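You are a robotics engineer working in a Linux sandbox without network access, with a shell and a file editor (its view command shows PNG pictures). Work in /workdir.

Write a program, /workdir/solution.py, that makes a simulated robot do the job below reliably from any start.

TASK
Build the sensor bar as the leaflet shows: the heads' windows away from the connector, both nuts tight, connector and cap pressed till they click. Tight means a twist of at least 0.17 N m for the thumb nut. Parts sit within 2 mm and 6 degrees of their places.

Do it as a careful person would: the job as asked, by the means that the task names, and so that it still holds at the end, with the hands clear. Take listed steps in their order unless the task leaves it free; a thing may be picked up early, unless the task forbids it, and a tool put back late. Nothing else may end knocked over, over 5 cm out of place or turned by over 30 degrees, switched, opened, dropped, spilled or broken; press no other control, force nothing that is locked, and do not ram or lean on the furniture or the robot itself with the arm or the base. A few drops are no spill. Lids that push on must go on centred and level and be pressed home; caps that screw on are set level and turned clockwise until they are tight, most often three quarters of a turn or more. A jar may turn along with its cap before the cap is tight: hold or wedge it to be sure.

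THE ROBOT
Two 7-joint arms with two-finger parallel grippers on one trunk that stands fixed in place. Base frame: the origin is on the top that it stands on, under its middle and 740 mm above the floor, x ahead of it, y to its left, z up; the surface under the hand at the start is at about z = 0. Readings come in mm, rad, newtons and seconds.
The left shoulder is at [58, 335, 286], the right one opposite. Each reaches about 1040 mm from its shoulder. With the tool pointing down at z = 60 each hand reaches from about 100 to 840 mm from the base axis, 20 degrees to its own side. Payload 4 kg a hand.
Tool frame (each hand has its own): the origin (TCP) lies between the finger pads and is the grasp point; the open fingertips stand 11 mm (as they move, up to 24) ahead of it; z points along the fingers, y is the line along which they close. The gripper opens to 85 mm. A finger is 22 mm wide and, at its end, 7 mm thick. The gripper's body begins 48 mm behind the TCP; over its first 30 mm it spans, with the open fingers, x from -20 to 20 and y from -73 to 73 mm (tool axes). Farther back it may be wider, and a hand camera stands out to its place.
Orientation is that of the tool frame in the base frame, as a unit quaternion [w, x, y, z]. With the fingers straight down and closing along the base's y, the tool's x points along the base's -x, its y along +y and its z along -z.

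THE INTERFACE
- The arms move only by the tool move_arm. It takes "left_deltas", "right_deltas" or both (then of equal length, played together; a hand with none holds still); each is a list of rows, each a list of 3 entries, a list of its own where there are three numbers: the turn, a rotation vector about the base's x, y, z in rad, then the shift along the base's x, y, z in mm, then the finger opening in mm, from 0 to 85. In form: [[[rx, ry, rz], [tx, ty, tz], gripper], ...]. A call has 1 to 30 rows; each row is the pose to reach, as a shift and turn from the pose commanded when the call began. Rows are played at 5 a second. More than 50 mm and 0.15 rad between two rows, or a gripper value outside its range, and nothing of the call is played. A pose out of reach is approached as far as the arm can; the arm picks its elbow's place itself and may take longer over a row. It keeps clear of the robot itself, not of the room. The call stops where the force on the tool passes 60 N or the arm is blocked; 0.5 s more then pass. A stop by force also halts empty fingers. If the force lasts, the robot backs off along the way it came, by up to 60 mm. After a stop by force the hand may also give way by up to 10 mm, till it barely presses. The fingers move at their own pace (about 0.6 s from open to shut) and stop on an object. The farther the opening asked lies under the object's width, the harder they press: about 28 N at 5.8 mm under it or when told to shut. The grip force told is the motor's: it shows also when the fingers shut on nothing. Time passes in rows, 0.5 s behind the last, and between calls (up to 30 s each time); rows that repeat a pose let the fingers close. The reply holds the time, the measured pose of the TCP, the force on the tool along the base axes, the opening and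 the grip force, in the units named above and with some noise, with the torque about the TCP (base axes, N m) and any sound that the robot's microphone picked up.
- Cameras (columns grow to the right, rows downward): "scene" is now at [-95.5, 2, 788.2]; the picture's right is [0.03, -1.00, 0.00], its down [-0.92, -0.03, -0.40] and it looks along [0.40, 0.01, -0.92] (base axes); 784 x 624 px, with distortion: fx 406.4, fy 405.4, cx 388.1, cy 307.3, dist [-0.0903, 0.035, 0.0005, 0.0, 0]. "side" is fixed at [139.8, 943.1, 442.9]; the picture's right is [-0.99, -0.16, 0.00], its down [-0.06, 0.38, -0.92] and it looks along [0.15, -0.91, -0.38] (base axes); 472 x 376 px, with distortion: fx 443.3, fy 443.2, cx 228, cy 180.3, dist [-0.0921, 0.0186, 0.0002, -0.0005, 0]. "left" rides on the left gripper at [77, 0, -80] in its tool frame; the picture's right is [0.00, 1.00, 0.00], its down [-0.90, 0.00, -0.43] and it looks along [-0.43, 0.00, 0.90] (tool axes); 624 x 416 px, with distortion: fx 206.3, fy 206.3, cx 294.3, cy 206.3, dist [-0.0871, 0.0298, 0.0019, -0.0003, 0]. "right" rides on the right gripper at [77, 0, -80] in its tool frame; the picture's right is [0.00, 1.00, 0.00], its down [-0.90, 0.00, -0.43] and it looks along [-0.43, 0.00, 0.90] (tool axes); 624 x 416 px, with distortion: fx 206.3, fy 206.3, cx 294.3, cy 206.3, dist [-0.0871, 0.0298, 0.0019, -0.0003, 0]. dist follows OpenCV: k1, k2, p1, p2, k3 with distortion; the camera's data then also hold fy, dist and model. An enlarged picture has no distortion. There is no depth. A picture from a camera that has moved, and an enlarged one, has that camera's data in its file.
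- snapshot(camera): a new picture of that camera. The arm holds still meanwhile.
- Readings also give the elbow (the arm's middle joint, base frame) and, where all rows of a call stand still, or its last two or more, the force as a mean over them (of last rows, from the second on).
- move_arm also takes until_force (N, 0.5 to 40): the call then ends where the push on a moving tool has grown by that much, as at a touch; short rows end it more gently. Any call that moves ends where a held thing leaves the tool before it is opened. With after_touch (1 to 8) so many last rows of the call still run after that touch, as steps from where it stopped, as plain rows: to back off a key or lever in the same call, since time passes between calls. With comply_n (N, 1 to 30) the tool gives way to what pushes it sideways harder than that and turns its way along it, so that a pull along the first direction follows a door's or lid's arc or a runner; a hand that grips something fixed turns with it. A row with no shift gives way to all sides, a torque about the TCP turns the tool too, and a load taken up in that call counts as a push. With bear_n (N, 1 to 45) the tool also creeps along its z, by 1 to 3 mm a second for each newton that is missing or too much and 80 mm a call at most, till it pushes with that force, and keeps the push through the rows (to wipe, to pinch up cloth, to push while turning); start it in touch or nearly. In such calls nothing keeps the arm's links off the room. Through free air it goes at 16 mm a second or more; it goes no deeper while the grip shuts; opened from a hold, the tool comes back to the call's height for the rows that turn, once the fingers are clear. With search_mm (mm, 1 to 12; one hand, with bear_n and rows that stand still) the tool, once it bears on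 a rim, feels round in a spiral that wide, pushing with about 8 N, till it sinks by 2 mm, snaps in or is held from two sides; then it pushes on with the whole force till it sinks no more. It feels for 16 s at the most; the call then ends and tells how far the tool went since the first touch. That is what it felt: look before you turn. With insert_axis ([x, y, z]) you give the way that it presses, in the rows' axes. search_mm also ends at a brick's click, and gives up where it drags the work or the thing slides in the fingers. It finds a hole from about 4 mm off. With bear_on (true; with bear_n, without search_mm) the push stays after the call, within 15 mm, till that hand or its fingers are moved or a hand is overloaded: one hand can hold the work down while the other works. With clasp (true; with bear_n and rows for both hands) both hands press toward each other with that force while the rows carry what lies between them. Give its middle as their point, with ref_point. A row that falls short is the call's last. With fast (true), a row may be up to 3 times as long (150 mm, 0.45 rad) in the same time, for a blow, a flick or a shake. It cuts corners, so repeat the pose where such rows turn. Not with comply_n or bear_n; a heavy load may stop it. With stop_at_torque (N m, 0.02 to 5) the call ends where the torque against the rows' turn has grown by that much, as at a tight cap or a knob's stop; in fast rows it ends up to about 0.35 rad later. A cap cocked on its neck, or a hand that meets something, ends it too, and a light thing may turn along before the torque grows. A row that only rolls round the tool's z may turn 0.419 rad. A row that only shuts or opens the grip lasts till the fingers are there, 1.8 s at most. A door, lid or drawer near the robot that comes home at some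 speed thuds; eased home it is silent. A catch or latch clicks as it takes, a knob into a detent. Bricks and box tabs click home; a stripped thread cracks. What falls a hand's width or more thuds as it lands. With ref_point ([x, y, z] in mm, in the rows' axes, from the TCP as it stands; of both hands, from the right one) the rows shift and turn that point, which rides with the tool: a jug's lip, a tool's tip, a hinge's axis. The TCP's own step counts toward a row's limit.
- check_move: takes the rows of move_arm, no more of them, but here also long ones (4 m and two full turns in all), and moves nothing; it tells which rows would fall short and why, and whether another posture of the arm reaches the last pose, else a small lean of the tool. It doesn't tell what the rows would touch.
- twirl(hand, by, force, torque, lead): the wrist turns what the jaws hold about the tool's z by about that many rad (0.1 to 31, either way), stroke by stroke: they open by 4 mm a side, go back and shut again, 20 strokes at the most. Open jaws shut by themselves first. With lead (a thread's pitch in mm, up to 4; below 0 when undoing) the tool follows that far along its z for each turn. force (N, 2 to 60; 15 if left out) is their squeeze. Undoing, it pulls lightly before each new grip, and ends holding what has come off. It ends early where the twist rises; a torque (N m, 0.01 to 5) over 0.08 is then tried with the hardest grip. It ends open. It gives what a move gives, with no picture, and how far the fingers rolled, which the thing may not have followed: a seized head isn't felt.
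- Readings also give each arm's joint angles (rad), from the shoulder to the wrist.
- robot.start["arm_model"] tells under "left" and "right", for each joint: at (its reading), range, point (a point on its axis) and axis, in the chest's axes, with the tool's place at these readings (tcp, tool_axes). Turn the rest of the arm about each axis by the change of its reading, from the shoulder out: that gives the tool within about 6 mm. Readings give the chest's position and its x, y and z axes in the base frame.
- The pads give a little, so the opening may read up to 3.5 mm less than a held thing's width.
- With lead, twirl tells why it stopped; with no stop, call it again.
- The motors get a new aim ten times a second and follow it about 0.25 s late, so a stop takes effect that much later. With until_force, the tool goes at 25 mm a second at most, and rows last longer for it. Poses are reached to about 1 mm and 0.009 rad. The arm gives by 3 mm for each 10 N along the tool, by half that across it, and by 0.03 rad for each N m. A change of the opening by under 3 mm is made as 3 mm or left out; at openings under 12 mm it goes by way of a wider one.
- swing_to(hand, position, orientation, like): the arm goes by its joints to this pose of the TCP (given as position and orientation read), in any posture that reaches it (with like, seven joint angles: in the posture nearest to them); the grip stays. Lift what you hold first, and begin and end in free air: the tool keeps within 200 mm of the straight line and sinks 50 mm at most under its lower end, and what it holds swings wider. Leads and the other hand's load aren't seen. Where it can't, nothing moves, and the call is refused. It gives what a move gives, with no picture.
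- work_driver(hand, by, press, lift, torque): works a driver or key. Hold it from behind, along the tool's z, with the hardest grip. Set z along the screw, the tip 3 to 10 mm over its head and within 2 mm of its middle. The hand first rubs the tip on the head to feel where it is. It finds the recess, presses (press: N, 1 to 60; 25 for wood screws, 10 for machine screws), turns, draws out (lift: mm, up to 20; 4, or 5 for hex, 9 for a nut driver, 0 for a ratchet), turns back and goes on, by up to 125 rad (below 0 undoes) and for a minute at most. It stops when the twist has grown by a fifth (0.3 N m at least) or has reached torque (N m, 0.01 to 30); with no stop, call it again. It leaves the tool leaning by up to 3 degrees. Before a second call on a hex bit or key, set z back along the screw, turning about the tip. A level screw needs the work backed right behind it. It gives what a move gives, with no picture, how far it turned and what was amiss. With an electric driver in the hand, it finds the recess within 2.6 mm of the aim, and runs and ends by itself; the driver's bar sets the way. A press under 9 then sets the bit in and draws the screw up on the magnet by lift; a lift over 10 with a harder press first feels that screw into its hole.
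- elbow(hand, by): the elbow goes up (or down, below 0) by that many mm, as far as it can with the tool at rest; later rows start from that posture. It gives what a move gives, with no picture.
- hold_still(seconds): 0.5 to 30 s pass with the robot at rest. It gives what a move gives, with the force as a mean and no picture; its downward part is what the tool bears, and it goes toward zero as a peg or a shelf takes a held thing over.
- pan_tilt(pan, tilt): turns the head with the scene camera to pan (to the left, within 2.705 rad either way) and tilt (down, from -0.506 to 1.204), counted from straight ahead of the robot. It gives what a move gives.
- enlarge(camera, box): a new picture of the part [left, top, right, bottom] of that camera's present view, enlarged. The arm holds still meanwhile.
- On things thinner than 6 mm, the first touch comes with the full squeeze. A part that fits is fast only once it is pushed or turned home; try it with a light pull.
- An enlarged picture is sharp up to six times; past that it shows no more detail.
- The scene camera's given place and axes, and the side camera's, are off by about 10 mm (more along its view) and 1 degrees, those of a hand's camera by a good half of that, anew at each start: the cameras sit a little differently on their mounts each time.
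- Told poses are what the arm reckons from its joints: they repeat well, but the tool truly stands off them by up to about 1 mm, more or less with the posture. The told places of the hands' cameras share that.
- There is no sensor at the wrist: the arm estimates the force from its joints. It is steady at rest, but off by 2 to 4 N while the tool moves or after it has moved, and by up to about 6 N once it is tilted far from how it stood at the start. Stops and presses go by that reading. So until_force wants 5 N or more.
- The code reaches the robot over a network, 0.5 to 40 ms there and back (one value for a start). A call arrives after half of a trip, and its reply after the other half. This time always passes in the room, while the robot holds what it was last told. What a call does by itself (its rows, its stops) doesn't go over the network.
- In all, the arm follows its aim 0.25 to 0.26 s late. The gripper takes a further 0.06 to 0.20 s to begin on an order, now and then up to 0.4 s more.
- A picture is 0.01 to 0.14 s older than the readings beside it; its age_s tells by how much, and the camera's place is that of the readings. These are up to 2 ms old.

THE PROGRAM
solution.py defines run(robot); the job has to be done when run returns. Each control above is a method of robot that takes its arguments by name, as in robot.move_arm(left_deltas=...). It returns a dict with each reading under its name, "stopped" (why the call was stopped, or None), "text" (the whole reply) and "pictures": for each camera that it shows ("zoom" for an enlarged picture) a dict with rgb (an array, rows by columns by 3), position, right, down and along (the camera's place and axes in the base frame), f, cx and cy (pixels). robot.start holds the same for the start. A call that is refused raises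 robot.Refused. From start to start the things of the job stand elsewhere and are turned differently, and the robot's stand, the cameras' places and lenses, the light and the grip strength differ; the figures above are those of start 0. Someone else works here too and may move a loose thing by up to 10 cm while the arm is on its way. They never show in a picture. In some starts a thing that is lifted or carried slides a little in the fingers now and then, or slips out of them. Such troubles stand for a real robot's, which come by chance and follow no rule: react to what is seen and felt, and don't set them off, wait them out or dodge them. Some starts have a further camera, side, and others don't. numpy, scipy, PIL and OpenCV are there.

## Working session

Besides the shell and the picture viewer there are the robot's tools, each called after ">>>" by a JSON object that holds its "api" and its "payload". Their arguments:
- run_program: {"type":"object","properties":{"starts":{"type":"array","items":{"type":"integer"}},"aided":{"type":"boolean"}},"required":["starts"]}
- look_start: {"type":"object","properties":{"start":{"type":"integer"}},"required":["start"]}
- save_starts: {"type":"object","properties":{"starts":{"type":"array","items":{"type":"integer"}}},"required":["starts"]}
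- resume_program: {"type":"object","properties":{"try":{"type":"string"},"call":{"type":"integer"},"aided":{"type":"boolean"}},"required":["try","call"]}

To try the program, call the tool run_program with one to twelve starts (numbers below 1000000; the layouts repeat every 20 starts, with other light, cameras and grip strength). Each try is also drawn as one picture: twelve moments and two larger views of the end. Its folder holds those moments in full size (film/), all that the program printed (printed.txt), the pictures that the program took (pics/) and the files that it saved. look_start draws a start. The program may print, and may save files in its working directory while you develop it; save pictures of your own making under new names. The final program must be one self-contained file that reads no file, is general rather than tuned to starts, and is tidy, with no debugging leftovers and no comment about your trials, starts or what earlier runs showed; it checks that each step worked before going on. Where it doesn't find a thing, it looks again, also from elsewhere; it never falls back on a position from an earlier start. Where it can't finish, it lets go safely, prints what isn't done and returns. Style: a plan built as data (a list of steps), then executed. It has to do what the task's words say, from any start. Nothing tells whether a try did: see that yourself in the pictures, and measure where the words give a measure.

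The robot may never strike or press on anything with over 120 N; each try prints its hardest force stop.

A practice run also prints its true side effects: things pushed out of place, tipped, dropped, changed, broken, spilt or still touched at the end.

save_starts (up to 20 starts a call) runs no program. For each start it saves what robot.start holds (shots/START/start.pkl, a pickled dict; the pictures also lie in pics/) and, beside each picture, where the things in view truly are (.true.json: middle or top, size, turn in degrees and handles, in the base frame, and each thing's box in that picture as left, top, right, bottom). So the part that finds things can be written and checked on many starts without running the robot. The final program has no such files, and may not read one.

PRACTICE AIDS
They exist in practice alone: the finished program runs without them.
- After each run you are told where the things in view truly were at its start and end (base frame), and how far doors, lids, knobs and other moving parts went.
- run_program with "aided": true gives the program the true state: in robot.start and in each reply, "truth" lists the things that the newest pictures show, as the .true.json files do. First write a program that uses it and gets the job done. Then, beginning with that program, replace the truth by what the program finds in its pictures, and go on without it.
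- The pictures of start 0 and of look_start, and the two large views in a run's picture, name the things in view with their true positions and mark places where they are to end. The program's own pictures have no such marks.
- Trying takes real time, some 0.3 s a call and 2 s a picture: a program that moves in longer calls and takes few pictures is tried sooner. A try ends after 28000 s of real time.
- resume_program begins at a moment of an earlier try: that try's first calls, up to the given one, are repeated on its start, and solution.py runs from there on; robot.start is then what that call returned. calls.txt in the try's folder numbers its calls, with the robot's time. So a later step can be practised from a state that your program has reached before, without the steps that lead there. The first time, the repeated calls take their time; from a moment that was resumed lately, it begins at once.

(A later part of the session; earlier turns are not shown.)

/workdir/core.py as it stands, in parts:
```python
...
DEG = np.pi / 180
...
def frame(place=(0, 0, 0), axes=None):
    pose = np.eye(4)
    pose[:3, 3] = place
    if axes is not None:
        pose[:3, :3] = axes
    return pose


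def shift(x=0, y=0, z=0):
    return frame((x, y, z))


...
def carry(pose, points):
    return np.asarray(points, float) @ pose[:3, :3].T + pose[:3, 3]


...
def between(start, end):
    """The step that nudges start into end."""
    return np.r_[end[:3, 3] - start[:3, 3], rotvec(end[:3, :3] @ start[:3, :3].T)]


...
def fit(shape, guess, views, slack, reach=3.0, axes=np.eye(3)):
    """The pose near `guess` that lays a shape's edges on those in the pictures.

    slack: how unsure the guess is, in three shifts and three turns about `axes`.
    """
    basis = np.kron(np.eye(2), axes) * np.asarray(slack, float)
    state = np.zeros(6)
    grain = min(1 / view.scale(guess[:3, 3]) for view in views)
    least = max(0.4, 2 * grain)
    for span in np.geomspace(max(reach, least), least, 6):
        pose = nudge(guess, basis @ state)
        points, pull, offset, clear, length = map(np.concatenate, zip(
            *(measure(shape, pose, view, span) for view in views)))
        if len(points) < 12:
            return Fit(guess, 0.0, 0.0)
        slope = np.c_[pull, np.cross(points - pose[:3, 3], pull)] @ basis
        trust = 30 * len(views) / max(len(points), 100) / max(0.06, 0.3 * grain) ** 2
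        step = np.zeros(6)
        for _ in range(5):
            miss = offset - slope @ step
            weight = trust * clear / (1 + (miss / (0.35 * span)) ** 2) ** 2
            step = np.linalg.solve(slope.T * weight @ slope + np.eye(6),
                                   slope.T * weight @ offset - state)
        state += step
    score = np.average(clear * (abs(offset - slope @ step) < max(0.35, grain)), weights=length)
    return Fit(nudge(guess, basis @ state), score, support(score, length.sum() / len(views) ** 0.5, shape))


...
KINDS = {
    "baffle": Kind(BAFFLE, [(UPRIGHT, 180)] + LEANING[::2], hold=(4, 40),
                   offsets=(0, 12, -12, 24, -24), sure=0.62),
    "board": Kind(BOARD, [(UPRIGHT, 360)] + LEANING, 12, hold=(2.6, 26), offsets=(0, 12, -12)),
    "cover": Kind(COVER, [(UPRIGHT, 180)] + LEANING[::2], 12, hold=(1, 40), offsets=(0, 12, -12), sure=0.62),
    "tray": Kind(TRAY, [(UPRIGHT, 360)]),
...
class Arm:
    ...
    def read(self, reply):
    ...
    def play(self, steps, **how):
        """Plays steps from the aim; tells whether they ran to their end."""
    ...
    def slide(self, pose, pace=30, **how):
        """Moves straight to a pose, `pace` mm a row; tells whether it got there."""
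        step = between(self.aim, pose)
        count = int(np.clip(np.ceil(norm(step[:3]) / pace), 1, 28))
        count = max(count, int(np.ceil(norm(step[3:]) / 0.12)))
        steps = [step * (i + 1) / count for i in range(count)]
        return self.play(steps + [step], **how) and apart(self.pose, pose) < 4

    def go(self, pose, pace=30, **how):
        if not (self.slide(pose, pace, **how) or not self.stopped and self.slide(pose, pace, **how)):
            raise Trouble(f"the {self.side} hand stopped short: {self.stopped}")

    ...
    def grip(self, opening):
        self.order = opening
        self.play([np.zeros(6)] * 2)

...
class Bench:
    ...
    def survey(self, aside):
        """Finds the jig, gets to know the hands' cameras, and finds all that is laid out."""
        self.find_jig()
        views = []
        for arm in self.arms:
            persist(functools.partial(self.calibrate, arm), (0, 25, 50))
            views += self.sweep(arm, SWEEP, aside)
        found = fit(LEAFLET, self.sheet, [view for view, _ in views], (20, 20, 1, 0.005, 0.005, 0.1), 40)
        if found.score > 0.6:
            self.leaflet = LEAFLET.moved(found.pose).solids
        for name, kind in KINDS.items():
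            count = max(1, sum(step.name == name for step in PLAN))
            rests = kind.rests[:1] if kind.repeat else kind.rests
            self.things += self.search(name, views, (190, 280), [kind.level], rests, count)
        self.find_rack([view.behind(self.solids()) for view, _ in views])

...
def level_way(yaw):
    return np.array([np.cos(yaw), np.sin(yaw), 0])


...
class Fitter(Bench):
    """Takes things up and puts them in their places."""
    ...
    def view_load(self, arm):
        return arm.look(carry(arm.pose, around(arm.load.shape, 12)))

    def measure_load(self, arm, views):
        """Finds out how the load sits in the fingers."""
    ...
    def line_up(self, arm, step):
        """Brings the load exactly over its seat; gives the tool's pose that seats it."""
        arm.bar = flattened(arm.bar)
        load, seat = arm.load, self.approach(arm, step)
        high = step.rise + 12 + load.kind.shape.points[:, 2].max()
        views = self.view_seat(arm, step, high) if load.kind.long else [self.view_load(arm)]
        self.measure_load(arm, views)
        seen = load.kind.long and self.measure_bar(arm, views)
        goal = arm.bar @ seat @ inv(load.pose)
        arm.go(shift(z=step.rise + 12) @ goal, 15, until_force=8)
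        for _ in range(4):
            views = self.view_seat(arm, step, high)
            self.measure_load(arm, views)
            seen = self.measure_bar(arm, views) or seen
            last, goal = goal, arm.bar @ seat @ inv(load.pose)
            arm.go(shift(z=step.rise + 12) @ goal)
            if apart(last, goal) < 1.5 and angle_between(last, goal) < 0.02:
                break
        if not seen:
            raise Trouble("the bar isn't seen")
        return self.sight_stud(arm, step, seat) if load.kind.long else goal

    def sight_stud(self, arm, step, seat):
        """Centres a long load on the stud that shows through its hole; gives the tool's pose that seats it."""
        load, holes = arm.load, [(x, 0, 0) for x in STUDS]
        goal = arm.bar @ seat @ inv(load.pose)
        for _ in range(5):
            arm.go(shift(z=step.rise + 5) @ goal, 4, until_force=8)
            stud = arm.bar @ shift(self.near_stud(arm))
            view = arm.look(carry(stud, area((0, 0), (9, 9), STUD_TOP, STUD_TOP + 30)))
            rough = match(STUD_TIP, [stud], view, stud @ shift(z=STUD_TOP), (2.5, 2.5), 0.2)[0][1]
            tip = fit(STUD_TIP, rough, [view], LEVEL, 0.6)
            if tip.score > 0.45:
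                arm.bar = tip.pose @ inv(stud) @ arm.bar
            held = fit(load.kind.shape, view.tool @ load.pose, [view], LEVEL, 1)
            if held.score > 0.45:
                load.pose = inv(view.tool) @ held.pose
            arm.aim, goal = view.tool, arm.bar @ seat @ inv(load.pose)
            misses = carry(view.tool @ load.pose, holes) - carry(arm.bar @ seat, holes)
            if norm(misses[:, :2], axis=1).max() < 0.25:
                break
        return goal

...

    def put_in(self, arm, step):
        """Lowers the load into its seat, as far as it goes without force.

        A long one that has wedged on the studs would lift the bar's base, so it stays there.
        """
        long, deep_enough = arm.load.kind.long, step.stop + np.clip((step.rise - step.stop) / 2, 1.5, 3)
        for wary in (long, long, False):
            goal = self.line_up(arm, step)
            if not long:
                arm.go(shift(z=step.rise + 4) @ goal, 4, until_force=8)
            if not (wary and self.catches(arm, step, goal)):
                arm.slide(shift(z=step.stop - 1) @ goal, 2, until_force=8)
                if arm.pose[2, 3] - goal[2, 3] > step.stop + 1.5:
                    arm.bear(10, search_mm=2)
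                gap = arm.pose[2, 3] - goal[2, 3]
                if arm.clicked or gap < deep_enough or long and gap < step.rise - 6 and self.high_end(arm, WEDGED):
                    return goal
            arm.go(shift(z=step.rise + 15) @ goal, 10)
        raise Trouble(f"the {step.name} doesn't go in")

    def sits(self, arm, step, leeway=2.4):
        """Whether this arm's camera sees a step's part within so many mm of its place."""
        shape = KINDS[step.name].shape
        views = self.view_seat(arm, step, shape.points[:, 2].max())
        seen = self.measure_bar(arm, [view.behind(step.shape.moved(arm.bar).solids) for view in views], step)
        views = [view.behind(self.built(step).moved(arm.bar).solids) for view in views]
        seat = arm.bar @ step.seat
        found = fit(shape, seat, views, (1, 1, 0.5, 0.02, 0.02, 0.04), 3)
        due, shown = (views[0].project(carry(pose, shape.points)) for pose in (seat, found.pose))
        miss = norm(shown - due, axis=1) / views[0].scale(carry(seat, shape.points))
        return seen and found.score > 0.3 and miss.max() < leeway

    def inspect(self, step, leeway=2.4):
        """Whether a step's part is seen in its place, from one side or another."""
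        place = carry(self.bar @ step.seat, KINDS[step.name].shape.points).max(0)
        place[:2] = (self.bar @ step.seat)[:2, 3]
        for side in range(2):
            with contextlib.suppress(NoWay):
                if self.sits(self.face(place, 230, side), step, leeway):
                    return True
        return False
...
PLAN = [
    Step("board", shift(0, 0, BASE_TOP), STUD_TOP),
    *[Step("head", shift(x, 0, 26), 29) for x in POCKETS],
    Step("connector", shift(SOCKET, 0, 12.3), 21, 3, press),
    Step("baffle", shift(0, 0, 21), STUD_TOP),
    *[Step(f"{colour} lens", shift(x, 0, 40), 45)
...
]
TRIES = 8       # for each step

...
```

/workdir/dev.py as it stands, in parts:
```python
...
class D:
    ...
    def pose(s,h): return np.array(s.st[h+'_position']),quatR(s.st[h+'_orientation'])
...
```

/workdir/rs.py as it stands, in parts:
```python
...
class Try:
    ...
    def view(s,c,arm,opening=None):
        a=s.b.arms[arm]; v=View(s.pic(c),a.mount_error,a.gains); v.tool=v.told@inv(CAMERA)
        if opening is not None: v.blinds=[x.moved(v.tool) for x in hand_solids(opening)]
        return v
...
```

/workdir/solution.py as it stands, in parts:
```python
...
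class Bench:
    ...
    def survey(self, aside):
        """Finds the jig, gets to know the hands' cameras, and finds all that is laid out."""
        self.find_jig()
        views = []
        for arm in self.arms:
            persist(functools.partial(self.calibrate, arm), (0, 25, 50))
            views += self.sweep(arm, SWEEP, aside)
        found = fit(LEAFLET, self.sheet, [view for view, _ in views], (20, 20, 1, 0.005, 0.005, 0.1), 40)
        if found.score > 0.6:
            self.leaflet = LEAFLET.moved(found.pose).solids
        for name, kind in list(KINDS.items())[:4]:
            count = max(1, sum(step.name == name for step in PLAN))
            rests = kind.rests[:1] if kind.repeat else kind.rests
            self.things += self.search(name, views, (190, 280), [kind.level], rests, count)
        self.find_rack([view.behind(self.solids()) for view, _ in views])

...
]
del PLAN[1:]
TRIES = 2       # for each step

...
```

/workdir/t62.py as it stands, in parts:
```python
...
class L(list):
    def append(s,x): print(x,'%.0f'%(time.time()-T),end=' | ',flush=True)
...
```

>>> {"api": "run_program", "payload": {"starts": [902,900,914,917,901,915,919,905]}}

```text
start 902: the program ran to its end; ended at 268 s after 109 calls; force stops 0; side effects: none; picture: runs/064_start902/film.png
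truly, at the start (base frame, mm): circuit board middle [348.0, 443.0, 17.0], turned -86.0 degrees; light baffle middle [465.0, 495.0, 12.0], turned 63.0 degrees; cover plate middle [267.0, 443.0, 16.0], turned -86.0 degrees; sensor head middle [210.0, -122.0, 24.0], turned -88.0 degrees; red lens middle [468.0, -248.0, 8.0], turned -103.0 degrees; sensor head middle [212.0, -172.0, 24.0], turned -88.0 degrees; green lens middle [386.0, 78.0, 8.0], turned 66.0 degrees; sensor head middle [214.0, -222.0, 24.0], turned -88.0 degrees; yellow lens middle [193.0, -33.0, 8.0], turned 11.0 degrees; sensor head middle [216.0, -272.0, 24.0], turned -88.0 degrees; purple lens middle [448.0, -137.0, 8.0], turned -39.0 degrees; thumb nut middle [399.0, -381.0, 7.0], turned 6.0 degrees; thumb nut middle [230.0, 80.0, 7.0], turned -129.0 degrees; round connector middle [152.0, 109.0, 10.0], turned 20.0 degrees; connector cap middle [187.0, -352.0, 7.0], turned -73.0 degrees; leaflet middle [623.0, 97.0, 133.0], turned -90.0 degrees
truly, at the end (base frame, mm): circuit board middle [315.0, 100.0, 43.0], turned -90.0 degrees; light baffle middle [465.0, 495.0, 12.0], turned 63.0 degrees; cover plate middle [267.0, 443.0, 16.0], turned -86.0 degrees; sensor head middle [210.0, -122.0, 24.0], turned -88.0 degrees; red lens middle [468.0, -248.0, 8.0], turned -103.0 degrees; sensor head middle [212.0, -172.0, 24.0], turned -88.0 degrees; green lens middle [386.0, 78.0, 8.0], turned 66.0 degrees; sensor head middle [214.0, -222.0, 24.0], turned -88.0 degrees; yellow lens middle [193.0, -33.0, 8.0], turned 11.0 degrees; sensor head middle [216.0, -272.0, 24.0], turned -88.0 degrees; purple lens middle [448.0, -137.0, 8.0], turned -39.0 degrees; thumb nut middle [399.0, -381.0, 7.0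], turned 6.0 degrees; thumb nut middle [230.0, 80.0, 7.0], turned -129.0 degrees; round connector middle [152.0, 109.0, 10.0], turned 20.0 degrees; connector cap middle [187.0, -352.0, 7.0], turned -73.0 degrees
  sight tip 0.67 [0.06 0.25] held 0.97 [-1.05  0.44  0.19 -0.02  0.45 -0.5 ]
  sight tip 0.58 [ 0.04 -0.22] held 0.98 [ 0.95 -1.16 -0.74  0.5  -1.16 -0.05]
  sight tip 0.67 [0.02 0.17] held 0.98 [ 0.31  0.17  0.99 -0.22  0.18  0.29]
  sight tip 0.67 [ 0.1  -0.02] held 0.97 [-0.73  0.09 -0.54  0.21  0.1   0.2 ]
  sight tip 0.67 [-0.12  0.02] held 0.98 [ 0.07  0.31  0.9  -0.43  0.31  0.16]
  tips [ 1.100e-01 -2.900e-01  3.541e+01 -3.100e-01  1.000e-02 -2.200e-01] [ 0.1 -1.5 -0.5] False
  pitch -0.25 z 53.4
  down [ 0.27 -0.86 25.46 -0.46  0.15 -0.22] [-0.6 -1.9 -2. ]
  pitch -7.28 z 39.7
  pitch -7.98 z 39.0
Trouble with the board: the left hand stopped short: stopped in row 2 (left hand): the held thing left the tool; the commanded pose is now the measured one.
The sensor bar is built.

start 900: the program ran to its end; ended at 294 s after 125 calls; force stops 0; side effects: none; picture: runs/064_start900/film.png
truly, at the start (base frame, mm): circuit board middle [286.0, 346.0, 17.0], turned -65.0 degrees; light baffle middle [516.0, 384.0, 12.0], turned -63.0 degrees; cover plate middle [212.0, 317.0, 16.0], turned -65.0 degrees; sensor head middle [195.0, -126.0, 24.0], turned -103.0 degrees; red lens middle [459.0, -377.0, 8.0], turned -130.0 degrees; sensor head middle [184.0, -174.0, 24.0], turned -103.0 degrees; green lens middle [176.0, -27.0, 8.0], turned 98.0 degrees; sensor head middle [172.0, -223.0, 24.0], turned -103.0 degrees; yellow lens middle [466.0, -155.0, 8.0], turned 59.0 degrees; sensor head middle [161.0, -272.0, 24.0],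 turned -103.0 degrees; purple lens middle [437.0, -4.0, 8.0], turned -10.0 degrees; thumb nut middle [209.0, 19.0, 7.0], turned -9.0 degrees; thumb nut middle [423.0, -73.0, 7.0], turned 135.0 degrees; round connector middle [110.0, -402.0, 10.0], turned 4.0 degrees; connector cap middle [367.0, -49.0, 7.0], turned 179.0 degrees; leaflet middle [611.0, -48.0, 133.0], turned -94.0 degrees
truly, at the end (base frame, mm): circuit board middle [314.0, 50.0, 24.0], turned -90.0 degrees; light baffle middle [516.0, 384.0, 12.0], turned -63.0 degrees; cover plate middle [212.0, 317.0, 16.0], turned -65.0 degrees; sensor head middle [195.0, -126.0, 24.0], turned -103.0 degrees; red lens middle [459.0, -377.0, 8.0], turned -130.0 degrees; sensor head middle [184.0, -174.0, 24.0], turned -103.0 degrees; green lens middle [176.0, -27.0, 8.0], turned 98.0 degrees; sensor head middle [172.0, -223.0, 24.0], turned -103.0 degrees; yellow lens middle [466.0, -155.0, 8.0], turned 59.0 degrees; sensor head middle [161.0, -272.0, 24.0], turned -103.0 degrees; purple lens middle [437.0, -4.0, 8.0], turned -10.0 degrees; thumb nut middle [209.0, 19.0, 7.0], turned -9.0 degrees; thumb nut middle [423.0, -73.0, 7.0], turned 135.0 degrees; round connector middle [110.0, -402.0, 10.0], turned 4.0 degrees; connector cap middle [367.0, -49.0, 7.0], turned 179.0 degrees
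  sight tip 0.65 [0.36 0.2 ] held 0.97 [-0.4  -0.24 -0.06 -0.75 -0.24  0.05]
  sight tip 0.65 [-0.09  0.09] held 0.97 [ 0.73 -0.27 -0.26  0.41 -0.27 -0.1 ]
  sight tip 0.63 [ 0.02 -0.25] held 0.97 [-0.59  0.6   0.15  0.46  0.61  0.31]
  sight tip 0.63 [-0.12 -0.1 ] held 0.98 [ 0.25 -0.5  -0.06 -0.08 -0.5   0.08]
  sight tip 0.62 [-0.12  0.45] held 0.97 [ 0.02  0.65 -0.16 -0.29  0.65 -0.  ]
  tips [-0.04 -0.33 36.86 -0.15 -0.45  0.74] [-1.5  0.  -0.2] False
  pitch 0.50 z 55.0
  down [ 0.42 -0.6  29.97 -0.29 -0.59  0.46] [-1.1 -0.1  0.1]
The sensor bar is built.

start 914: the program ran to its end; ended at 242 s after 106 calls; force stops 0; side effects: none; picture: runs/064_start914/film.png
truly, at the start (base frame, mm): circuit board middle [209.0, 182.0, 17.0], turned -81.0 degrees; light baffle middle [390.0, 253.0, 12.0], turned 56.0 degrees; cover plate middle [130.0, 173.0, 16.0], turned -81.0 degrees; sensor head middle [269.0, -257.0, 24.0], turned -90.0 degrees; red lens middle [207.0, -220.0, 8.0], turned 178.0 degrees; sensor head middle [270.0, -307.0, 24.0], turned -90.0 degrees; green lens middle [417.0, 35.0, 8.0], turned 39.0 degrees; sensor head middle [270.0, -357.0, 24.0], turned -90.0 degrees; yellow lens middle [176.0, -486.0, 8.0], turned 169.0 degrees; sensor head middle [270.0, -407.0, 24.0], turned -90.0 degrees; purple lens middle [448.0, -445.0, 8.0], turned -167.0 degrees; thumb nut middle [195.0, -22.0, 7.0], turned -109.0 degrees; thumb nut middle [403.0, -99.0, 7.0], turned -9.0 degrees; round connector middle [466.0, -345.0, 10.0], turned -67.0 degrees; connector cap middle [433.0, -486.0, 7.0], turned 172.0 degrees; leaflet middle [629.0, -79.0, 133.0], turned -81.0 degrees
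truly, at the end (base frame, mm): circuit board middle [315.0, -50.0, 24.0], turned -90.0 degrees; light baffle middle [390.0, 253.0, 12.0], turned 56.0 degrees; cover plate middle [130.0, 173.0, 16.0], turned -81.0 degrees; sensor head middle [269.0, -257.0, 24.0], turned -90.0 degrees; red lens middle [207.0, -220.0, 8.0], turned 178.0 degrees; sensor head middle [270.0, -307.0, 24.0], turned -90.0 degrees; green lens middle [417.0, 35.0, 8.0], turned 39.0 degrees; sensor head middle [270.0, -357.0, 24.0], turned -90.0 degrees; yellow lens middle [176.0, -486.0, 8.0], turned 169.0 degrees; sensor head middle [270.0, -407.0, 24.0], turned -90.0 degrees; purple lens middle [448.0, -445.0, 8.0], turned -167.0 degrees; thumb nut middle [195.0, -22.0, 7.0], turned -109.0 degrees; thumb nut middle [403.0, -99.0, 7.0], turned -9.0 degrees; round connector middle [466.0, -345.0, 10.0], turned -67.0 degrees; connector cap middle [433.0, -486.0, 7.0], turned 172.0 degrees
  sight tip 0.66 [ 0.2  -0.68] held 0.98 [-0.04  0.55  0.1  -0.84  0.55 -0.11]
  sight tip 0.62 [-0.25  0.55] held 0.98 [-0.61  0.52 -0.29 -0.03  0.52 -0.52]
  sight tip 0.61 [ 0.32 -0.25] held 0.96 [-0.72 -0.58  0.51 -0.13 -0.57  0.28]
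  sight tip 0.60 [-0.1  -0.06] held 0.96 [ 0.98 -0.04  0.1   0.28 -0.03 -0.12]
  sight tip 0.61 [-0.05 -0.01] held 0.96 [-0.79  0.    0.13 -0.01  0.   -0.12]
  tips [ 0.09  0.52 36.04 -0.69  0.11 -0.32] [-0.3  0.5  0.9] False
  pitch 0.27 z 54.9
  down [ 0.18  0.85 32.45  0.16  0.11 -0.18] [-0.6  0.4  3.2]
The sensor bar is built.

start 917: the program ran to its end; ended at 272 s after 110 calls; force stops 0; side effects: none; picture: runs/064_start917/film.png
truly, at the start (base frame, mm): circuit board middle [279.0, 330.0, 17.0], turned -92.0 degrees; light baffle middle [534.0, 328.0, 12.0], turned -90.0 degrees; cover plate middle [200.0, 337.0, 16.0], turned -92.0 degrees; sensor head middle [268.0, -180.0, 24.0], turned -99.0 degrees; red lens middle [451.0, -362.0, 8.0], turned -35.0 degrees; sensor head middle [260.0, -229.0, 24.0], turned -99.0 degrees; green lens middle [380.0, 83.0, 8.0], turned -177.0 degrees; sensor head middle [252.0, -278.0, 24.0], turned -99.0 degrees; yellow lens middle [174.0, -380.0, 8.0], turned -84.0 degrees; sensor head middle [244.0, -328.0, 24.0], turned -99.0 degrees; purple lens middle [479.0, -303.0, 8.0], turned -130.0 degrees; thumb nut middle [395.0, 136.0, 7.0], turned 117.0 degrees; thumb nut middle [306.0, -425.0, 7.0], turned 47.0 degrees; round connector middle [220.0, -89.0, 10.0], turned -92.0 degrees; connector cap middle [390.0, -82.0, 7.0], turned 1.0 degrees; bar base middle [315.0, 50.0, 34.0], turned -90.0 degrees
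truly, at the end (base frame, mm): circuit board middle [314.0, 50.0, 24.0], turned -90.0 degrees; light baffle middle [534.0, 328.0, 12.0], turned -90.0 degrees; cover plate middle [200.0, 337.0, 16.0], turned -92.0 degrees; sensor head middle [268.0, -180.0, 24.0], turned -99.0 degrees; red lens middle [451.0, -362.0, 8.0], turned -35.0 degrees; sensor head middle [260.0, -229.0, 24.0], turned -99.0 degrees; green lens middle [380.0, 83.0, 8.0], turned -177.0 degrees; sensor head middle [252.0, -278.0, 24.0], turned -99.0 degrees; yellow lens middle [174.0, -380.0, 8.0], turned -84.0 degrees; sensor head middle [244.0, -328.0, 24.0], turned -99.0 degrees; purple lens middle [479.0, -303.0, 8.0], turned -130.0 degrees; thumb nut middle [395.0, 136.0, 7.0], turned 117.0 degrees; thumb nut middle [306.0, -425.0, 7.0], turned 47.0 degrees; round connector middle [220.0, -89.0, 10.0], turned -92.0 degrees; connector cap middle [390.0, -82.0, 7.0], turned 1.0 degrees
  sight tip 0.40 [0.69 0.61] held 0.97 [ 0.38 -0.26 -0.52 -0.08 -0.26 -0.44]
  sight tip 0.41 [0.63 0.58] held 0.97 [ 0.41 -0.12 -0.31 -0.04 -0.12 -0.29]
  sight tip 0.16 [ 2.2  -2.69] held 0.97 [-0.45  0.87  0.38  0.5   0.87  0.42]
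  sight tip 0.48 [0.62 0.36] held 0.97 [-0.07 -0.71  0.08 -0.62 -0.71  0.15]
  sight tip 0.42 [-0.01 -0.04] held 0.97 [-1.01 -0.38 -0.02 -0.04 -0.38  0.  ]
  tips [ 3.000e-02  3.000e-01  3.648e+01 -2.100e-01 -8.000e-02 -9.000e-02] [0.7 3.1 0.5] False
  pitch 0.22 z 55.1
  down [-0.12  0.24 31.66 -0.21 -0.08 -0.09] [0.8 2.9 0.3]
The sensor bar is built.

start 901: the program ran to its end; ended at 259 s after 107 calls; force stops 0; side effects: none; picture: runs/064_start901/film.png
truly, at the start (base frame, mm): circuit board middle [317.0, 358.0, 17.0], turned -110.0 degrees; light baffle middle [507.0, 415.0, 12.0], turned -166.0 degrees; cover plate middle [243.0, 389.0, 16.0], turned -110.0 degrees; sensor head middle [180.0, -170.0, 24.0], turned -98.0 degrees; red lens middle [397.0, -53.0, 8.0], turned -117.0 degrees; sensor head middle [173.0, -219.0, 24.0], turned -98.0 degrees; green lens middle [169.0, -77.0, 8.0], turned 89.0 degrees; sensor head middle [165.0, -269.0, 24.0], turned -98.0 degrees; yellow lens middle [469.0, -350.0, 8.0], turned -18.0 degrees; sensor head middle [158.0, -318.0, 24.0], turned -98.0 degrees; purple lens middle [328.0, -436.0, 8.0], turned -130.0 degrees; thumb nut middle [213.0, 92.0, 7.0], turned -139.0 degrees; thumb nut middle [435.0, 57.0, 7.0], turned 10.0 degrees; round connector middle [415.0, -1.0, 10.0], turned -125.0 degrees; connector cap middle [447.0, -240.0, 7.0], turned -8.0 degrees; leaflet middle [598.0, -63.0, 133.0], turned -98.0 degrees
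truly, at the end (base frame, mm): circuit board middle [315.0, 51.0, 24.0], turned -90.0 degrees; light baffle middle [507.0, 415.0, 12.0], turned -166.0 degrees; cover plate middle [243.0, 389.0, 16.0], turned -110.0 degrees; sensor head middle [180.0, -170.0, 24.0], turned -98.0 degrees; red lens middle [397.0, -53.0, 8.0], turned -117.0 degrees; sensor head middle [173.0, -219.0, 24.0], turned -98.0 degrees; green lens middle [169.0, -77.0, 8.0], turned 89.0 degrees; sensor head middle [165.0, -269.0, 24.0], turned -98.0 degrees; yellow lens middle [469.0, -350.0, 8.0], turned -18.0 degrees; sensor head middle [158.0, -318.0, 24.0], turned -98.0 degrees; purple lens middle [328.0, -436.0, 8.0], turned -130.0 degrees; thumb nut middle [213.0, 92.0, 7.0], turned -139.0 degrees; thumb nut middle [435.0, 57.0, 7.0], turned 10.0 degrees; round connector middle [415.0, -1.0, 10.0], turned -125.0 degrees; connector cap middle [447.0, -240.0, 7.0], turned -8.0 degrees
  sight tip 0.65 [-0.38  0.07] held 0.97 [-0.03  0.05  0.54  0.4   0.05  0.56]
  sight tip 0.62 [0.17 0.16] held 0.98 [ 0.68  0.02 -0.46  0.24  0.02 -0.41]
  sight tip 0.66 [-0.03 -0.18] held 0.97 [-0.43  0.04  0.44 -0.96  0.04  0.49]
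  sight tip 0.63 [0.07 0.1 ] held 0.98 [0.55 0.1  0.14 0.07 0.1  0.18]
  sight tip 0.62 [-0.19  0.1 ] held 0.98 [-0.3  -0.45 -0.65  0.64 -0.45 -0.68]
  tips [ 0.1   0.26 36.95 -0.14 -0.15  0.5 ] [ 0.6 -0.7 -0.5] False
  pitch 0.09 z 55.3
  down [ 5.100e-01  7.000e-02  2.683e+01 -5.600e-01 -1.000e-02 -2.100e-01] [ 1.2 -0.1 -0.3]
The sensor bar is built.

start 915: the program ran to its end; ended at 264 s after 119 calls; force stops 0; side effects: none; picture: runs/064_start915/film.png
truly, at the start (base frame, mm): circuit board middle [252.0, 395.0, 17.0], turned -102.0 degrees; light baffle middle [473.0, 485.0, 12.0], turned -174.0 degrees; cover plate middle [174.0, 417.0, 16.0], turned -102.0 degrees; sensor head middle [215.0, -102.0, 24.0], turned -83.0 degrees; red lens middle [160.0, -24.0, 8.0], turned -161.0 degrees; sensor head middle [221.0, -152.0, 24.0], turned -83.0 degrees; green lens middle [369.0, 34.0, 8.0], turned 80.0 degrees; sensor head middle [227.0, -201.0, 24.0], turned -83.0 degrees; yellow lens middle [452.0, -275.0, 8.0], turned -112.0 degrees; sensor head middle [232.0, -251.0, 24.0], turned -83.0 degrees; purple lens middle [228.0, 117.0, 8.0], turned 123.0 degrees; thumb nut middle [372.0, -330.0, 7.0], turned 124.0 degrees; thumb nut middle [252.0, 24.0, 7.0], turned -22.0 degrees; round connector middle [265.0, -353.0, 10.0], turned 124.0 degrees; connector cap middle [441.0, -42.0, 7.0], turned 175.0 degrees; bar base middle [315.0, 150.0, 34.0], turned -90.0 degrees
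truly, at the end (base frame, mm): circuit board middle [315.0, 150.0, 24.0], turned -90.0 degrees; light baffle middle [473.0, 485.0, 12.0], turned -174.0 degrees; cover plate middle [174.0, 417.0, 16.0], turned -102.0 degrees; sensor head middle [215.0, -102.0, 24.0], turned -83.0 degrees; red lens middle [160.0, -24.0, 8.0], turned -161.0 degrees; sensor head middle [221.0, -152.0, 24.0], turned -83.0 degrees; green lens middle [369.0, 34.0, 8.0], turned 80.0 degrees; sensor head middle [227.0, -201.0, 24.0], turned -83.0 degrees; yellow lens middle [452.0, -275.0, 8.0], turned -112.0 degrees; sensor head middle [232.0, -251.0, 24.0], turned -83.0 degrees; purple lens middle [228.0, 117.0, 8.0], turned 123.0 degrees; thumb nut middle [372.0, -330.0, 7.0], turned 124.0 degrees; thumb nut middle [252.0, 24.0, 7.0], turned -22.0 degrees; round connector middle [265.0, -353.0, 10.0], turned 124.0 degrees; connector cap middle [441.0, -42.0, 7.0], turned 175.0 degrees
  sight tip 0.63 [0.09 0.21] held 0.98 [-0.01 -0.16 -0.22  1.05 -0.16  0.29]
  sight tip 0.61 [ 0.14 -0.32] held 0.98 [-0.22 -0.05  0.33 -0.65 -0.04 -0.55]
  sight tip 0.61 [-0.33  0.38] held 0.98 [ 0.94 -0.22 -0.82  0.42 -0.22 -0.29]
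  sight tip 0.63 [ 0.13 -0.23] held 0.98 [-0.98  0.36  0.91 -0.11  0.36  0.58]
  sight tip 0.63 [-0.12 -0.02] held 0.98 [ 0.95  0.3   0.31  0.4   0.3  -0.06]
  tips [-0.06 -0.66 36.02  0.21  0.36  0.52] [1.1 1.2 1.6] False
  pitch -0.01 z 54.8
  down [ 0.31 -0.26  0.17 -1.2   0.37  0.66] [-0.5  1.8  6.3]
The sensor bar is built.

start 919: the program ran to its end; ended at 336 s after 163 calls; force stops 0; side effects: none; picture: runs/064_start919/film.png
truly, at the start (base frame, mm): circuit board middle [341.0, 329.0, 17.0], turned -77.0 degrees; light baffle middle [482.0, 440.0, 12.0], turned 69.0 degrees; cover plate middle [262.0, 316.0, 16.0], turned -77.0 degrees; sensor head middle [203.0, -174.0, 24.0], turned -103.0 degrees; red lens middle [224.0, -427.0, 8.0], turned 134.0 degrees; sensor head middle [192.0, -223.0, 24.0], turned -103.0 degrees; green lens middle [261.0, 5.0, 8.0], turned -144.0 degrees; sensor head middle [181.0, -272.0, 24.0], turned -103.0 degrees; yellow lens middle [467.0, -195.0, 8.0], turned -117.0 degrees; sensor head middle [170.0, -321.0, 24.0], turned -103.0 degrees; purple lens middle [218.0, 44.0, 8.0], turned 105.0 degrees; thumb nut middle [461.0, -147.0, 7.0], turned -121.0 degrees; thumb nut middle [265.0, -427.0, 7.0], turned -96.0 degrees; round connector middle [341.0, -457.0, 10.0], turned -76.0 degrees; connector cap middle [229.0, -87.0, 7.0], turned 84.0 degrees; leaflet middle [622.0, 6.0, 133.0], turned -85.0 degrees
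truly, at the end (base frame, mm): circuit board middle [315.0, 50.0, 14.0], turned -90.0 degrees; light baffle middle [482.0, 440.0, 12.0], turned 69.0 degrees; cover plate middle [262.0, 316.0, 16.0], turned -77.0 degrees; sensor head middle [203.0, -174.0, 24.0], turned -103.0 degrees; red lens middle [224.0, -427.0, 8.0], turned 134.0 degrees; sensor head middle [192.0, -223.0, 24.0], turned -103.0 degrees; green lens middle [261.0, 5.0, 8.0], turned -144.0 degrees; sensor head middle [181.0, -272.0, 24.0], turned -103.0 degrees; yellow lens middle [467.0, -195.0, 8.0], turned -117.0 degrees; sensor head middle [170.0, -321.0, 24.0], turned -103.0 degrees; purple lens middle [218.0, 44.0, 8.0], turned 105.0 degrees; thumb nut middle [461.0, -147.0, 7.0], turned -121.0 degrees; thumb nut middle [265.0, -427.0, 7.0], turned -96.0 degrees; round connector middle [341.0, -457.0, 10.0], turned -76.0 degrees; connector cap middle [229.0, -87.0, 7.0], turned 84.0 degrees
  sight tip 0.64 [-0.23  0.38] held 0.85 [ 0.44  0.2   0.   -0.22  0.2   0.35]
  sight tip 0.63 [ 0.06 -0.07] held 0.90 [-0.39  0.26 -0.2   0.38  0.26  0.16]
  sight tip 0.66 [-0.01  0.05] held 0.97 [ 0.39 -0.67 -0.5  -0.29 -0.67 -0.18]
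  sight tip 0.65 [-0.05 -0.02] held 0.90 [-0.42  0.26  0.31  0.39  0.26  0.62]
  sight tip 0.64 [-0.07 -0.18] held 0.92 [ 0.48  0.52  0.96 -0.18  0.52 -0.2 ]
  tips [-0.12  0.18 36.06  0.15 -0.32 -0.28] [-0.7  0.7  0.4] False
  pitch 0.14 z 54.8
  down [-3.000e-02 -6.700e-01  2.106e+01  5.800e-01 -4.600e-01  1.000e-02] [-0.6  0.4  1.1]
  pitch -7.48 z 38.7
  pitch -7.58 z 38.8
Trouble with the board: the board isn't seen in its place.
  sight tip 0.01 [-0.14 -1.29] held 0.75 [-0.97 -0.43 -0.19  0.02 -0.42  0.52]
  sight tip 0.01 [ 0.31 -0.39] held 0.74 [ 0.18  0.69 -0.39 -0.24  0.69  0.32]
  sight tip 0.01 [ 0.67 -1.36] held 0.74 [ 0.18 -0.56 -0.01 -0.31 -0.56 -0.68]
  sight tip 0.01 [ 0.24 -0.68] held 0.74 [ 0.17  0.39 -0.3   1.16  0.4   0.47]
  sight tip 0.01 [ 0.39 -1.72] held 0.74 [ 0.07 -0.57  0.3  -0.43 -0.57 -0.38]
  tips [-0.16  0.31 36.38 -0.14 -0.73 -0.31] [ 0.3 -0.4 -0.1] False
  pitch 0.28 z 56.0
  down [-0.03  0.34 -1.21 -0.14 -0.73 -0.31] [-0.1 -0.2  1. ]
Trouble with the board: the board isn't seen in its place.
Giving up: the board has failed 2 times.
Not fitted: board.

start 905: the program ran to its end; ended at 247 s after 107 calls; force stops 0; side effects: none; picture: runs/064_start905/film.png
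truly, at the start (base frame, mm): circuit board middle [331.0, 335.0, 17.0], turned -77.0 degrees; light baffle middle [497.0, 318.0, 12.0], turned -78.0 degrees; cover plate middle [252.0, 321.0, 16.0], turned -77.0 degrees; sensor head middle [267.0, -229.0, 24.0], turned -87.0 degrees; red lens middle [162.0, -184.0, 8.0], turned 61.0 degrees; sensor head middle [270.0, -279.0, 24.0], turned -87.0 degrees; green lens middle [368.0, 13.0, 8.0], turned 35.0 degrees; sensor head middle [273.0, -329.0, 24.0], turned -87.0 degrees; yellow lens middle [302.0, -483.0, 8.0], turned 157.0 degrees; sensor head middle [276.0, -379.0, 24.0], turned -87.0 degrees; purple lens middle [167.0, -148.0, 8.0], turned 83.0 degrees; thumb nut middle [446.0, -146.0, 7.0], turned -86.0 degrees; thumb nut middle [459.0, -202.0, 7.0], turned 155.0 degrees; round connector middle [468.0, -287.0, 10.0], turned 115.0 degrees; connector cap middle [492.0, -324.0, 7.0], turned 99.0 degrees; leaflet middle [629.0, -38.0, 133.0], turned -94.0 degrees
truly, at the end (base frame, mm): circuit board middle [315.0, 0.0, 24.0], turned -90.0 degrees; light baffle middle [497.0, 318.0, 12.0], turned -78.0 degrees; cover plate middle [252.0, 321.0, 16.0], turned -77.0 degrees; sensor head middle [267.0, -229.0, 24.0], turned -87.0 degrees; red lens middle [162.0, -184.0, 8.0], turned 61.0 degrees; sensor head middle [270.0, -279.0, 24.0], turned -87.0 degrees; green lens middle [368.0, 13.0, 8.0], turned 35.0 degrees; sensor head middle [273.0, -329.0, 24.0], turned -87.0 degrees; yellow lens middle [302.0, -483.0, 8.0], turned 157.0 degrees; sensor head middle [276.0, -379.0, 24.0], turned -87.0 degrees; purple lens middle [167.0, -148.0, 8.0], turned 83.0 degrees; thumb nut middle [446.0, -146.0, 7.0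], turned -86.0 degrees; thumb nut middle [459.0, -202.0, 7.0], turned 155.0 degrees; round connector middle [468.0, -287.0, 10.0], turned 115.0 degrees; connector cap middle [492.0, -324.0, 7.0], turned 99.0 degrees
  sight tip 0.62 [-0.31 -0.18] held 0.85 [ 0.89  0.04 -0.57  0.73  0.04  0.01]
  sight tip 0.65 [0.13 0.26] held 0.94 [0.39 0.32 0.99 0.23 0.32 0.1 ]
  sight tip 0.67 [-0.25 -0.07] held 0.89 [ 0.05 -0.28 -0.47 -0.12 -0.28  0.16]
  sight tip 0.67 [-0.01  0.02] held 0.82 [-0.06 -0.14 -0.56 -0.25 -0.14 -0.02]
  sight tip 0.67 [0.44 0.18] held 0.84 [-0.16  0.34  0.78 -0.34  0.34 -0.16]
  tips [-0.26  0.09 36.9  -0.26 -0.15  0.5 ] [-1.5  0.9 -0.9] False
  pitch 0.39 z 55.6
  down [-0.3  -0.69 31.72 -0.54 -0.15  0.78] [-0.7  0.9  1.9]
The sensor bar is built.
```

```bash
cd /workdir; cat > mkprobe2.py <<'E'
s=open('core.py').read()
s=s.replace('TRIES = 8 ','del PLAN[1:]\nTRIES = 1 ').replace('for name, kind in KINDS.items():','for name, kind in list(KINDS.items())[:4]:')
s=s.replace('''        for _ in range(5):
            arm.go(shift(z=step.rise + 5)''','''        for _ in range(1):
            arm.go(shift(z=step.rise + 5)''').replace('arm.aim, goal = view.tool, arm.bar','goal = arm.bar')
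s+='''

def put_in(self, arm, step):
    goal = self.line_up(arm, step)
    load = arm.load
    seat = inv(arm.bar) @ goal @ load.pose
    def path(fn, n=20, top=33.5, low=26.5):
        return [between(arm.aim, frame(arm.bar[:3, :3] @ np.r_[fn(i) if i < n - 1 else (0, 0), top + (low - top) * (i + 1) / n]) @ goal) for i in range(n)]
    w = lambda i, p: np.sin(2 * np.pi * (i + 1) / p)
    ways = {
        "plain": lambda: arm.slide(shift(z=26.5) @ goal, 2, until_force=8),
        "across": lambda: arm.play(path(lambda i: (0, 0.9 * w(i, 4))), until_force=10),
        "along": lambda: arm.play(path(lambda i: (0.9 * w(i, 4), 0)), until_force=10),
        "rosette": lambda: arm.play(path(lambda i: 1.0 * w(i, 4) * level_way((i // 4) * 72 * DEG)[:2], 28), until_force=10),
        "quick": lambda: arm.slide(shift(z=26.5) @ goal, 12),
    }
    res = {k: [] for k in ways}
    try:
        for rep in range(5):
            for name, way in ways.items():
                arm.go(shift(z=36.5) @ goal, 3, until_force=12)
                way()
                gap, stopped = arm.pose[2, 3] - goal[2, 3], bool(arm.stopped)
                old = -(seat)[0, 2]
                self.measure_load(arm, [self.view_load(arm)])
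                P = inv(arm.bar) @ arm.pose @ load.pose
                pitch = -P[0, 2]
                ends = carry(P, [(-82, 0, 0), (82, 0, 0)])[:, 2]
                res[name].append("%.0f/%.0f%s" % (*ends, "S" if stopped else ""))
                if abs(pitch) > 1 * DEG:
                    arm.go(shift(z=3) @ arm.aim, 2)
                goal = arm.bar @ seat @ inv(load.pose)
    finally:
        for k, v in res.items():
            print(k, *v)
    arm.go(shift(z=36.5) @ goal, 3, until_force=12)
    arm.grip(arm.held + 6)
    arm.grip(arm.held + 10)
    return arm.pose
Fitter.put_in = put_in
Fitter.sits = lambda *a: True
'''
open('solution.py','w').write(s)
E
python mkprobe2.py; python -c "import solution"
```

```text
(no output)
```

>>> {"api": "run_program", "payload": {"starts": [902,914,919,905]}}

```text
start 902: the program ran to its end; ended at 365 s after 168 calls; force stops 0; side effects: none; picture: runs/065_start902/film.png
truly, at the start (base frame, mm): circuit board middle [348.0, 443.0, 17.0], turned -86.0 degrees; light baffle middle [465.0, 495.0, 12.0], turned 63.0 degrees; cover plate middle [267.0, 443.0, 16.0], turned -86.0 degrees; sensor head middle [210.0, -122.0, 24.0], turned -88.0 degrees; red lens middle [468.0, -248.0, 8.0], turned -103.0 degrees; sensor head middle [212.0, -172.0, 24.0], turned -88.0 degrees; green lens middle [386.0, 78.0, 8.0], turned 66.0 degrees; sensor head middle [214.0, -222.0, 24.0], turned -88.0 degrees; yellow lens middle [193.0, -33.0, 8.0], turned 11.0 degrees; sensor head middle [216.0, -272.0, 24.0], turned -88.0 degrees; purple lens middle [448.0, -137.0, 8.0], turned -39.0 degrees; thumb nut middle [399.0, -381.0, 7.0], turned 6.0 degrees; thumb nut middle [230.0, 80.0, 7.0], turned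 -129.0 degrees; round connector middle [152.0, 109.0, 10.0], turned 20.0 degrees; connector cap middle [187.0, -352.0, 7.0], turned -73.0 degrees; leaflet middle [623.0, 97.0, 133.0], turned -90.0 degrees
truly, at the end (base frame, mm): circuit board middle [315.0, 101.0, 24.0], turned -90.0 degrees; light baffle middle [465.0, 495.0, 12.0], turned 63.0 degrees; cover plate middle [267.0, 443.0, 16.0], turned -86.0 degrees; sensor head middle [210.0, -122.0, 24.0], turned -88.0 degrees; red lens middle [468.0, -248.0, 8.0], turned -103.0 degrees; sensor head middle [212.0, -172.0, 24.0], turned -88.0 degrees; green lens middle [386.0, 78.0, 8.0], turned 66.0 degrees; sensor head middle [214.0, -222.0, 24.0], turned -88.0 degrees; yellow lens middle [193.0, -33.0, 8.0], turned 11.0 degrees; sensor head middle [216.0, -272.0, 24.0], turned -88.0 degrees; purple lens middle [448.0, -137.0, 8.0], turned -39.0 degrees; thumb nut middle [399.0, -381.0, 7.0], turned 6.0 degrees; thumb nut middle [230.0, 80.0, 7.0], turned -129.0 degrees; round connector middle [152.0, 109.0, 10.0], turned 20.0 degrees; connector cap middle [187.0, -352.0, 7.0], turned -73.0 degrees
plain 51/49S 45/46 46/45 46/49S 51/49S
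across 46/45 46/46 46/45 46/47 47/45
along 45/46 45/45 46/46 45/47 47/45
rosette 45/46 46/46 45/46 45/46 47/45
quick 45/46 47/45 45/46 51/49 47/45
The sensor bar is built.

start 914: the program ran to its end; ended at 359 s after 174 calls; force stops 0; side effects: none; picture: runs/065_start914/film.png
truly, at the start (base frame, mm): circuit board middle [209.0, 182.0, 17.0], turned -81.0 degrees; light baffle middle [390.0, 253.0, 12.0], turned 56.0 degrees; cover plate middle [130.0, 173.0, 16.0], turned -81.0 degrees; sensor head middle [269.0, -257.0, 24.0], turned -90.0 degrees; red lens middle [207.0, -220.0, 8.0], turned 178.0 degrees; sensor head middle [270.0, -307.0, 24.0], turned -90.0 degrees; green lens middle [417.0, 35.0, 8.0], turned 39.0 degrees; sensor head middle [270.0, -357.0, 24.0], turned -90.0 degrees; yellow lens middle [176.0, -486.0, 8.0], turned 169.0 degrees; sensor head middle [270.0, -407.0, 24.0], turned -90.0 degrees; purple lens middle [448.0, -445.0, 8.0], turned -167.0 degrees; thumb nut middle [195.0, -22.0, 7.0], turned -109.0 degrees; thumb nut middle [403.0, -99.0, 7.0], turned -9.0 degrees; round connector middle [466.0, -345.0, 10.0], turned -67.0 degrees; connector cap middle [433.0, -486.0, 7.0], turned 172.0 degrees; leaflet middle [629.0, -79.0, 133.0], turned -81.0 degrees
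truly, at the end (base frame, mm): circuit board middle [315.0, -50.0, 24.0], turned -90.0 degrees; light baffle middle [390.0, 253.0, 12.0], turned 56.0 degrees; cover plate middle [130.0, 173.0, 16.0], turned -81.0 degrees; sensor head middle [269.0, -257.0, 24.0], turned -90.0 degrees; red lens middle [207.0, -220.0, 8.0], turned 178.0 degrees; sensor head middle [270.0, -307.0, 24.0], turned -90.0 degrees; green lens middle [417.0, 35.0, 8.0], turned 39.0 degrees; sensor head middle [270.0, -357.0, 24.0], turned -90.0 degrees; yellow lens middle [176.0, -486.0, 8.0], turned 169.0 degrees; sensor head middle [270.0, -407.0, 24.0], turned -90.0 degrees; purple lens middle [448.0, -445.0, 8.0], turned -167.0 degrees; thumb nut middle [195.0, -22.0, 7.0], turned -109.0 degrees; thumb nut middle [403.0, -99.0, 7.0], turned -9.0 degrees; round connector middle [466.0, -345.0, 10.0], turned -67.0 degrees; connector cap middle [433.0, -486.0, 7.0], turned 172.0 degrees
plain 52/51S 44/45 44/50 45/46 45/43
across 46/46 45/45 45/46 52/51S 43/44
along 51/50S 44/45 46/45 46/45 43/44
rosette 52/45 44/45 46/46 46/46 52/51S
quick 43/44 52/51 52/51 52/51 46/45
The sensor bar is built.

start 919: the program ran to its end; ended at 361 s after 171 calls; force stops 0; side effects: none; picture: runs/065_start919/film.png
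truly, at the start (base frame, mm): circuit board middle [341.0, 329.0, 17.0], turned -77.0 degrees; light baffle middle [482.0, 440.0, 12.0], turned 69.0 degrees; cover plate middle [262.0, 316.0, 16.0], turned -77.0 degrees; sensor head middle [203.0, -174.0, 24.0], turned -103.0 degrees; red lens middle [224.0, -427.0, 8.0], turned 134.0 degrees; sensor head middle [192.0, -223.0, 24.0], turned -103.0 degrees; green lens middle [261.0, 5.0, 8.0], turned -144.0 degrees; sensor head middle [181.0, -272.0, 24.0], turned -103.0 degrees; yellow lens middle [467.0, -195.0, 8.0], turned -117.0 degrees; sensor head middle [170.0, -321.0, 24.0], turned -103.0 degrees; purple lens middle [218.0, 44.0, 8.0], turned 105.0 degrees; thumb nut middle [461.0, -147.0, 7.0], turned -121.0 degrees; thumb nut middle [265.0, -427.0, 7.0], turned -96.0 degrees; round connector middle [341.0, -457.0, 10.0], turned -76.0 degrees; connector cap middle [229.0, -87.0, 7.0], turned 84.0 degrees; leaflet middle [622.0, 6.0, 133.0], turned -85.0 degrees
truly, at the end (base frame, mm): circuit board middle [315.0, 50.0, 24.0], turned -90.0 degrees; light baffle middle [482.0, 440.0, 12.0], turned 69.0 degrees; cover plate middle [262.0, 316.0, 16.0], turned -77.0 degrees; sensor head middle [203.0, -174.0, 24.0], turned -103.0 degrees; red lens middle [224.0, -427.0, 8.0], turned 134.0 degrees; sensor head middle [192.0, -223.0, 24.0], turned -103.0 degrees; green lens middle [261.0, 5.0, 8.0], turned -144.0 degrees; sensor head middle [181.0, -272.0, 24.0], turned -103.0 degrees; yellow lens middle [467.0, -195.0, 8.0], turned -117.0 degrees; sensor head middle [170.0, -321.0, 24.0], turned -103.0 degrees; purple lens middle [218.0, 44.0, 8.0], turned 105.0 degrees; thumb nut middle [461.0,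 -147.0, 7.0], turned -121.0 degrees; thumb nut middle [265.0, -427.0, 7.0], turned -96.0 degrees; round connector middle [341.0, -457.0, 10.0], turned -76.0 degrees; connector cap middle [229.0, -87.0, 7.0], turned 84.0 degrees
plain 45/46 46/45 46/46 50/44 46/46
across 46/46 46/45 45/45 46/46 46/46
along 46/46 46/45 46/46 50/50S 46/46
rosette 46/46 45/46 45/45 46/45 45/45
quick 46/45 46/46 46/46 46/46 46/46
The sensor bar is built.

start 905: the program ran to its end; ended at 367 s after 171 calls; force stops 0; side effects: none; picture: runs/065_start905/film.png
truly, at the start (base frame, mm): circuit board middle [331.0, 335.0, 17.0], turned -77.0 degrees; light baffle middle [497.0, 318.0, 12.0], turned -78.0 degrees; cover plate middle [252.0, 321.0, 16.0], turned -77.0 degrees; sensor head middle [267.0, -229.0, 24.0], turned -87.0 degrees; red lens middle [162.0, -184.0, 8.0], turned 61.0 degrees; sensor head middle [270.0, -279.0, 24.0], turned -87.0 degrees; green lens middle [368.0, 13.0, 8.0], turned 35.0 degrees; sensor head middle [273.0, -329.0, 24.0], turned -87.0 degrees; yellow lens middle [302.0, -483.0, 8.0], turned 157.0 degrees; sensor head middle [276.0, -379.0, 24.0], turned -87.0 degrees; purple lens middle [167.0, -148.0, 8.0], turned 83.0 degrees; thumb nut middle [446.0, -146.0, 7.0], turned -86.0 degrees; thumb nut middle [459.0, -202.0, 7.0], turned 155.0 degrees; round connector middle [468.0, -287.0, 10.0], turned 115.0 degrees; connector cap middle [492.0, -324.0, 7.0], turned 99.0 degrees; leaflet middle [629.0, -38.0, 133.0], turned -94.0 degrees
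truly, at the end (base frame, mm): circuit board middle [315.0, 0.0, 24.0], turned -90.0 degrees; light baffle middle [497.0, 318.0, 12.0], turned -78.0 degrees; cover plate middle [252.0, 321.0, 16.0], turned -77.0 degrees; sensor head middle [267.0, -229.0, 24.0], turned -87.0 degrees; red lens middle [162.0, -184.0, 8.0], turned 61.0 degrees; sensor head middle [270.0, -279.0, 24.0], turned -87.0 degrees; green lens middle [368.0, 13.0, 8.0], turned 35.0 degrees; sensor head middle [273.0, -329.0, 24.0], turned -87.0 degrees; yellow lens middle [302.0, -483.0, 8.0], turned 157.0 degrees; sensor head middle [276.0, -379.0, 24.0], turned -87.0 degrees; purple lens middle [167.0, -148.0, 8.0], turned 83.0 degrees; thumb nut middle [446.0, -146.0, 7.0], turned -86.0 degrees; thumb nut middle [459.0, -202.0, 7.0], turned 155.0 degrees; round connector middle [468.0, -287.0, 10.0], turned 115.0 degrees; connector cap middle [492.0, -324.0, 7.0], turned 99.0 degrees
plain 47/49 45/46 46/45 49/50S 46/45
across 45/46 45/46 46/45 46/46 46/45
along 47/50 46/46 46/45 45/46 46/46
rosette 45/47 46/45 46/46 46/47 46/45
quick 45/45 45/45 46/45 49/50 49/50
The sensor bar is built.
```

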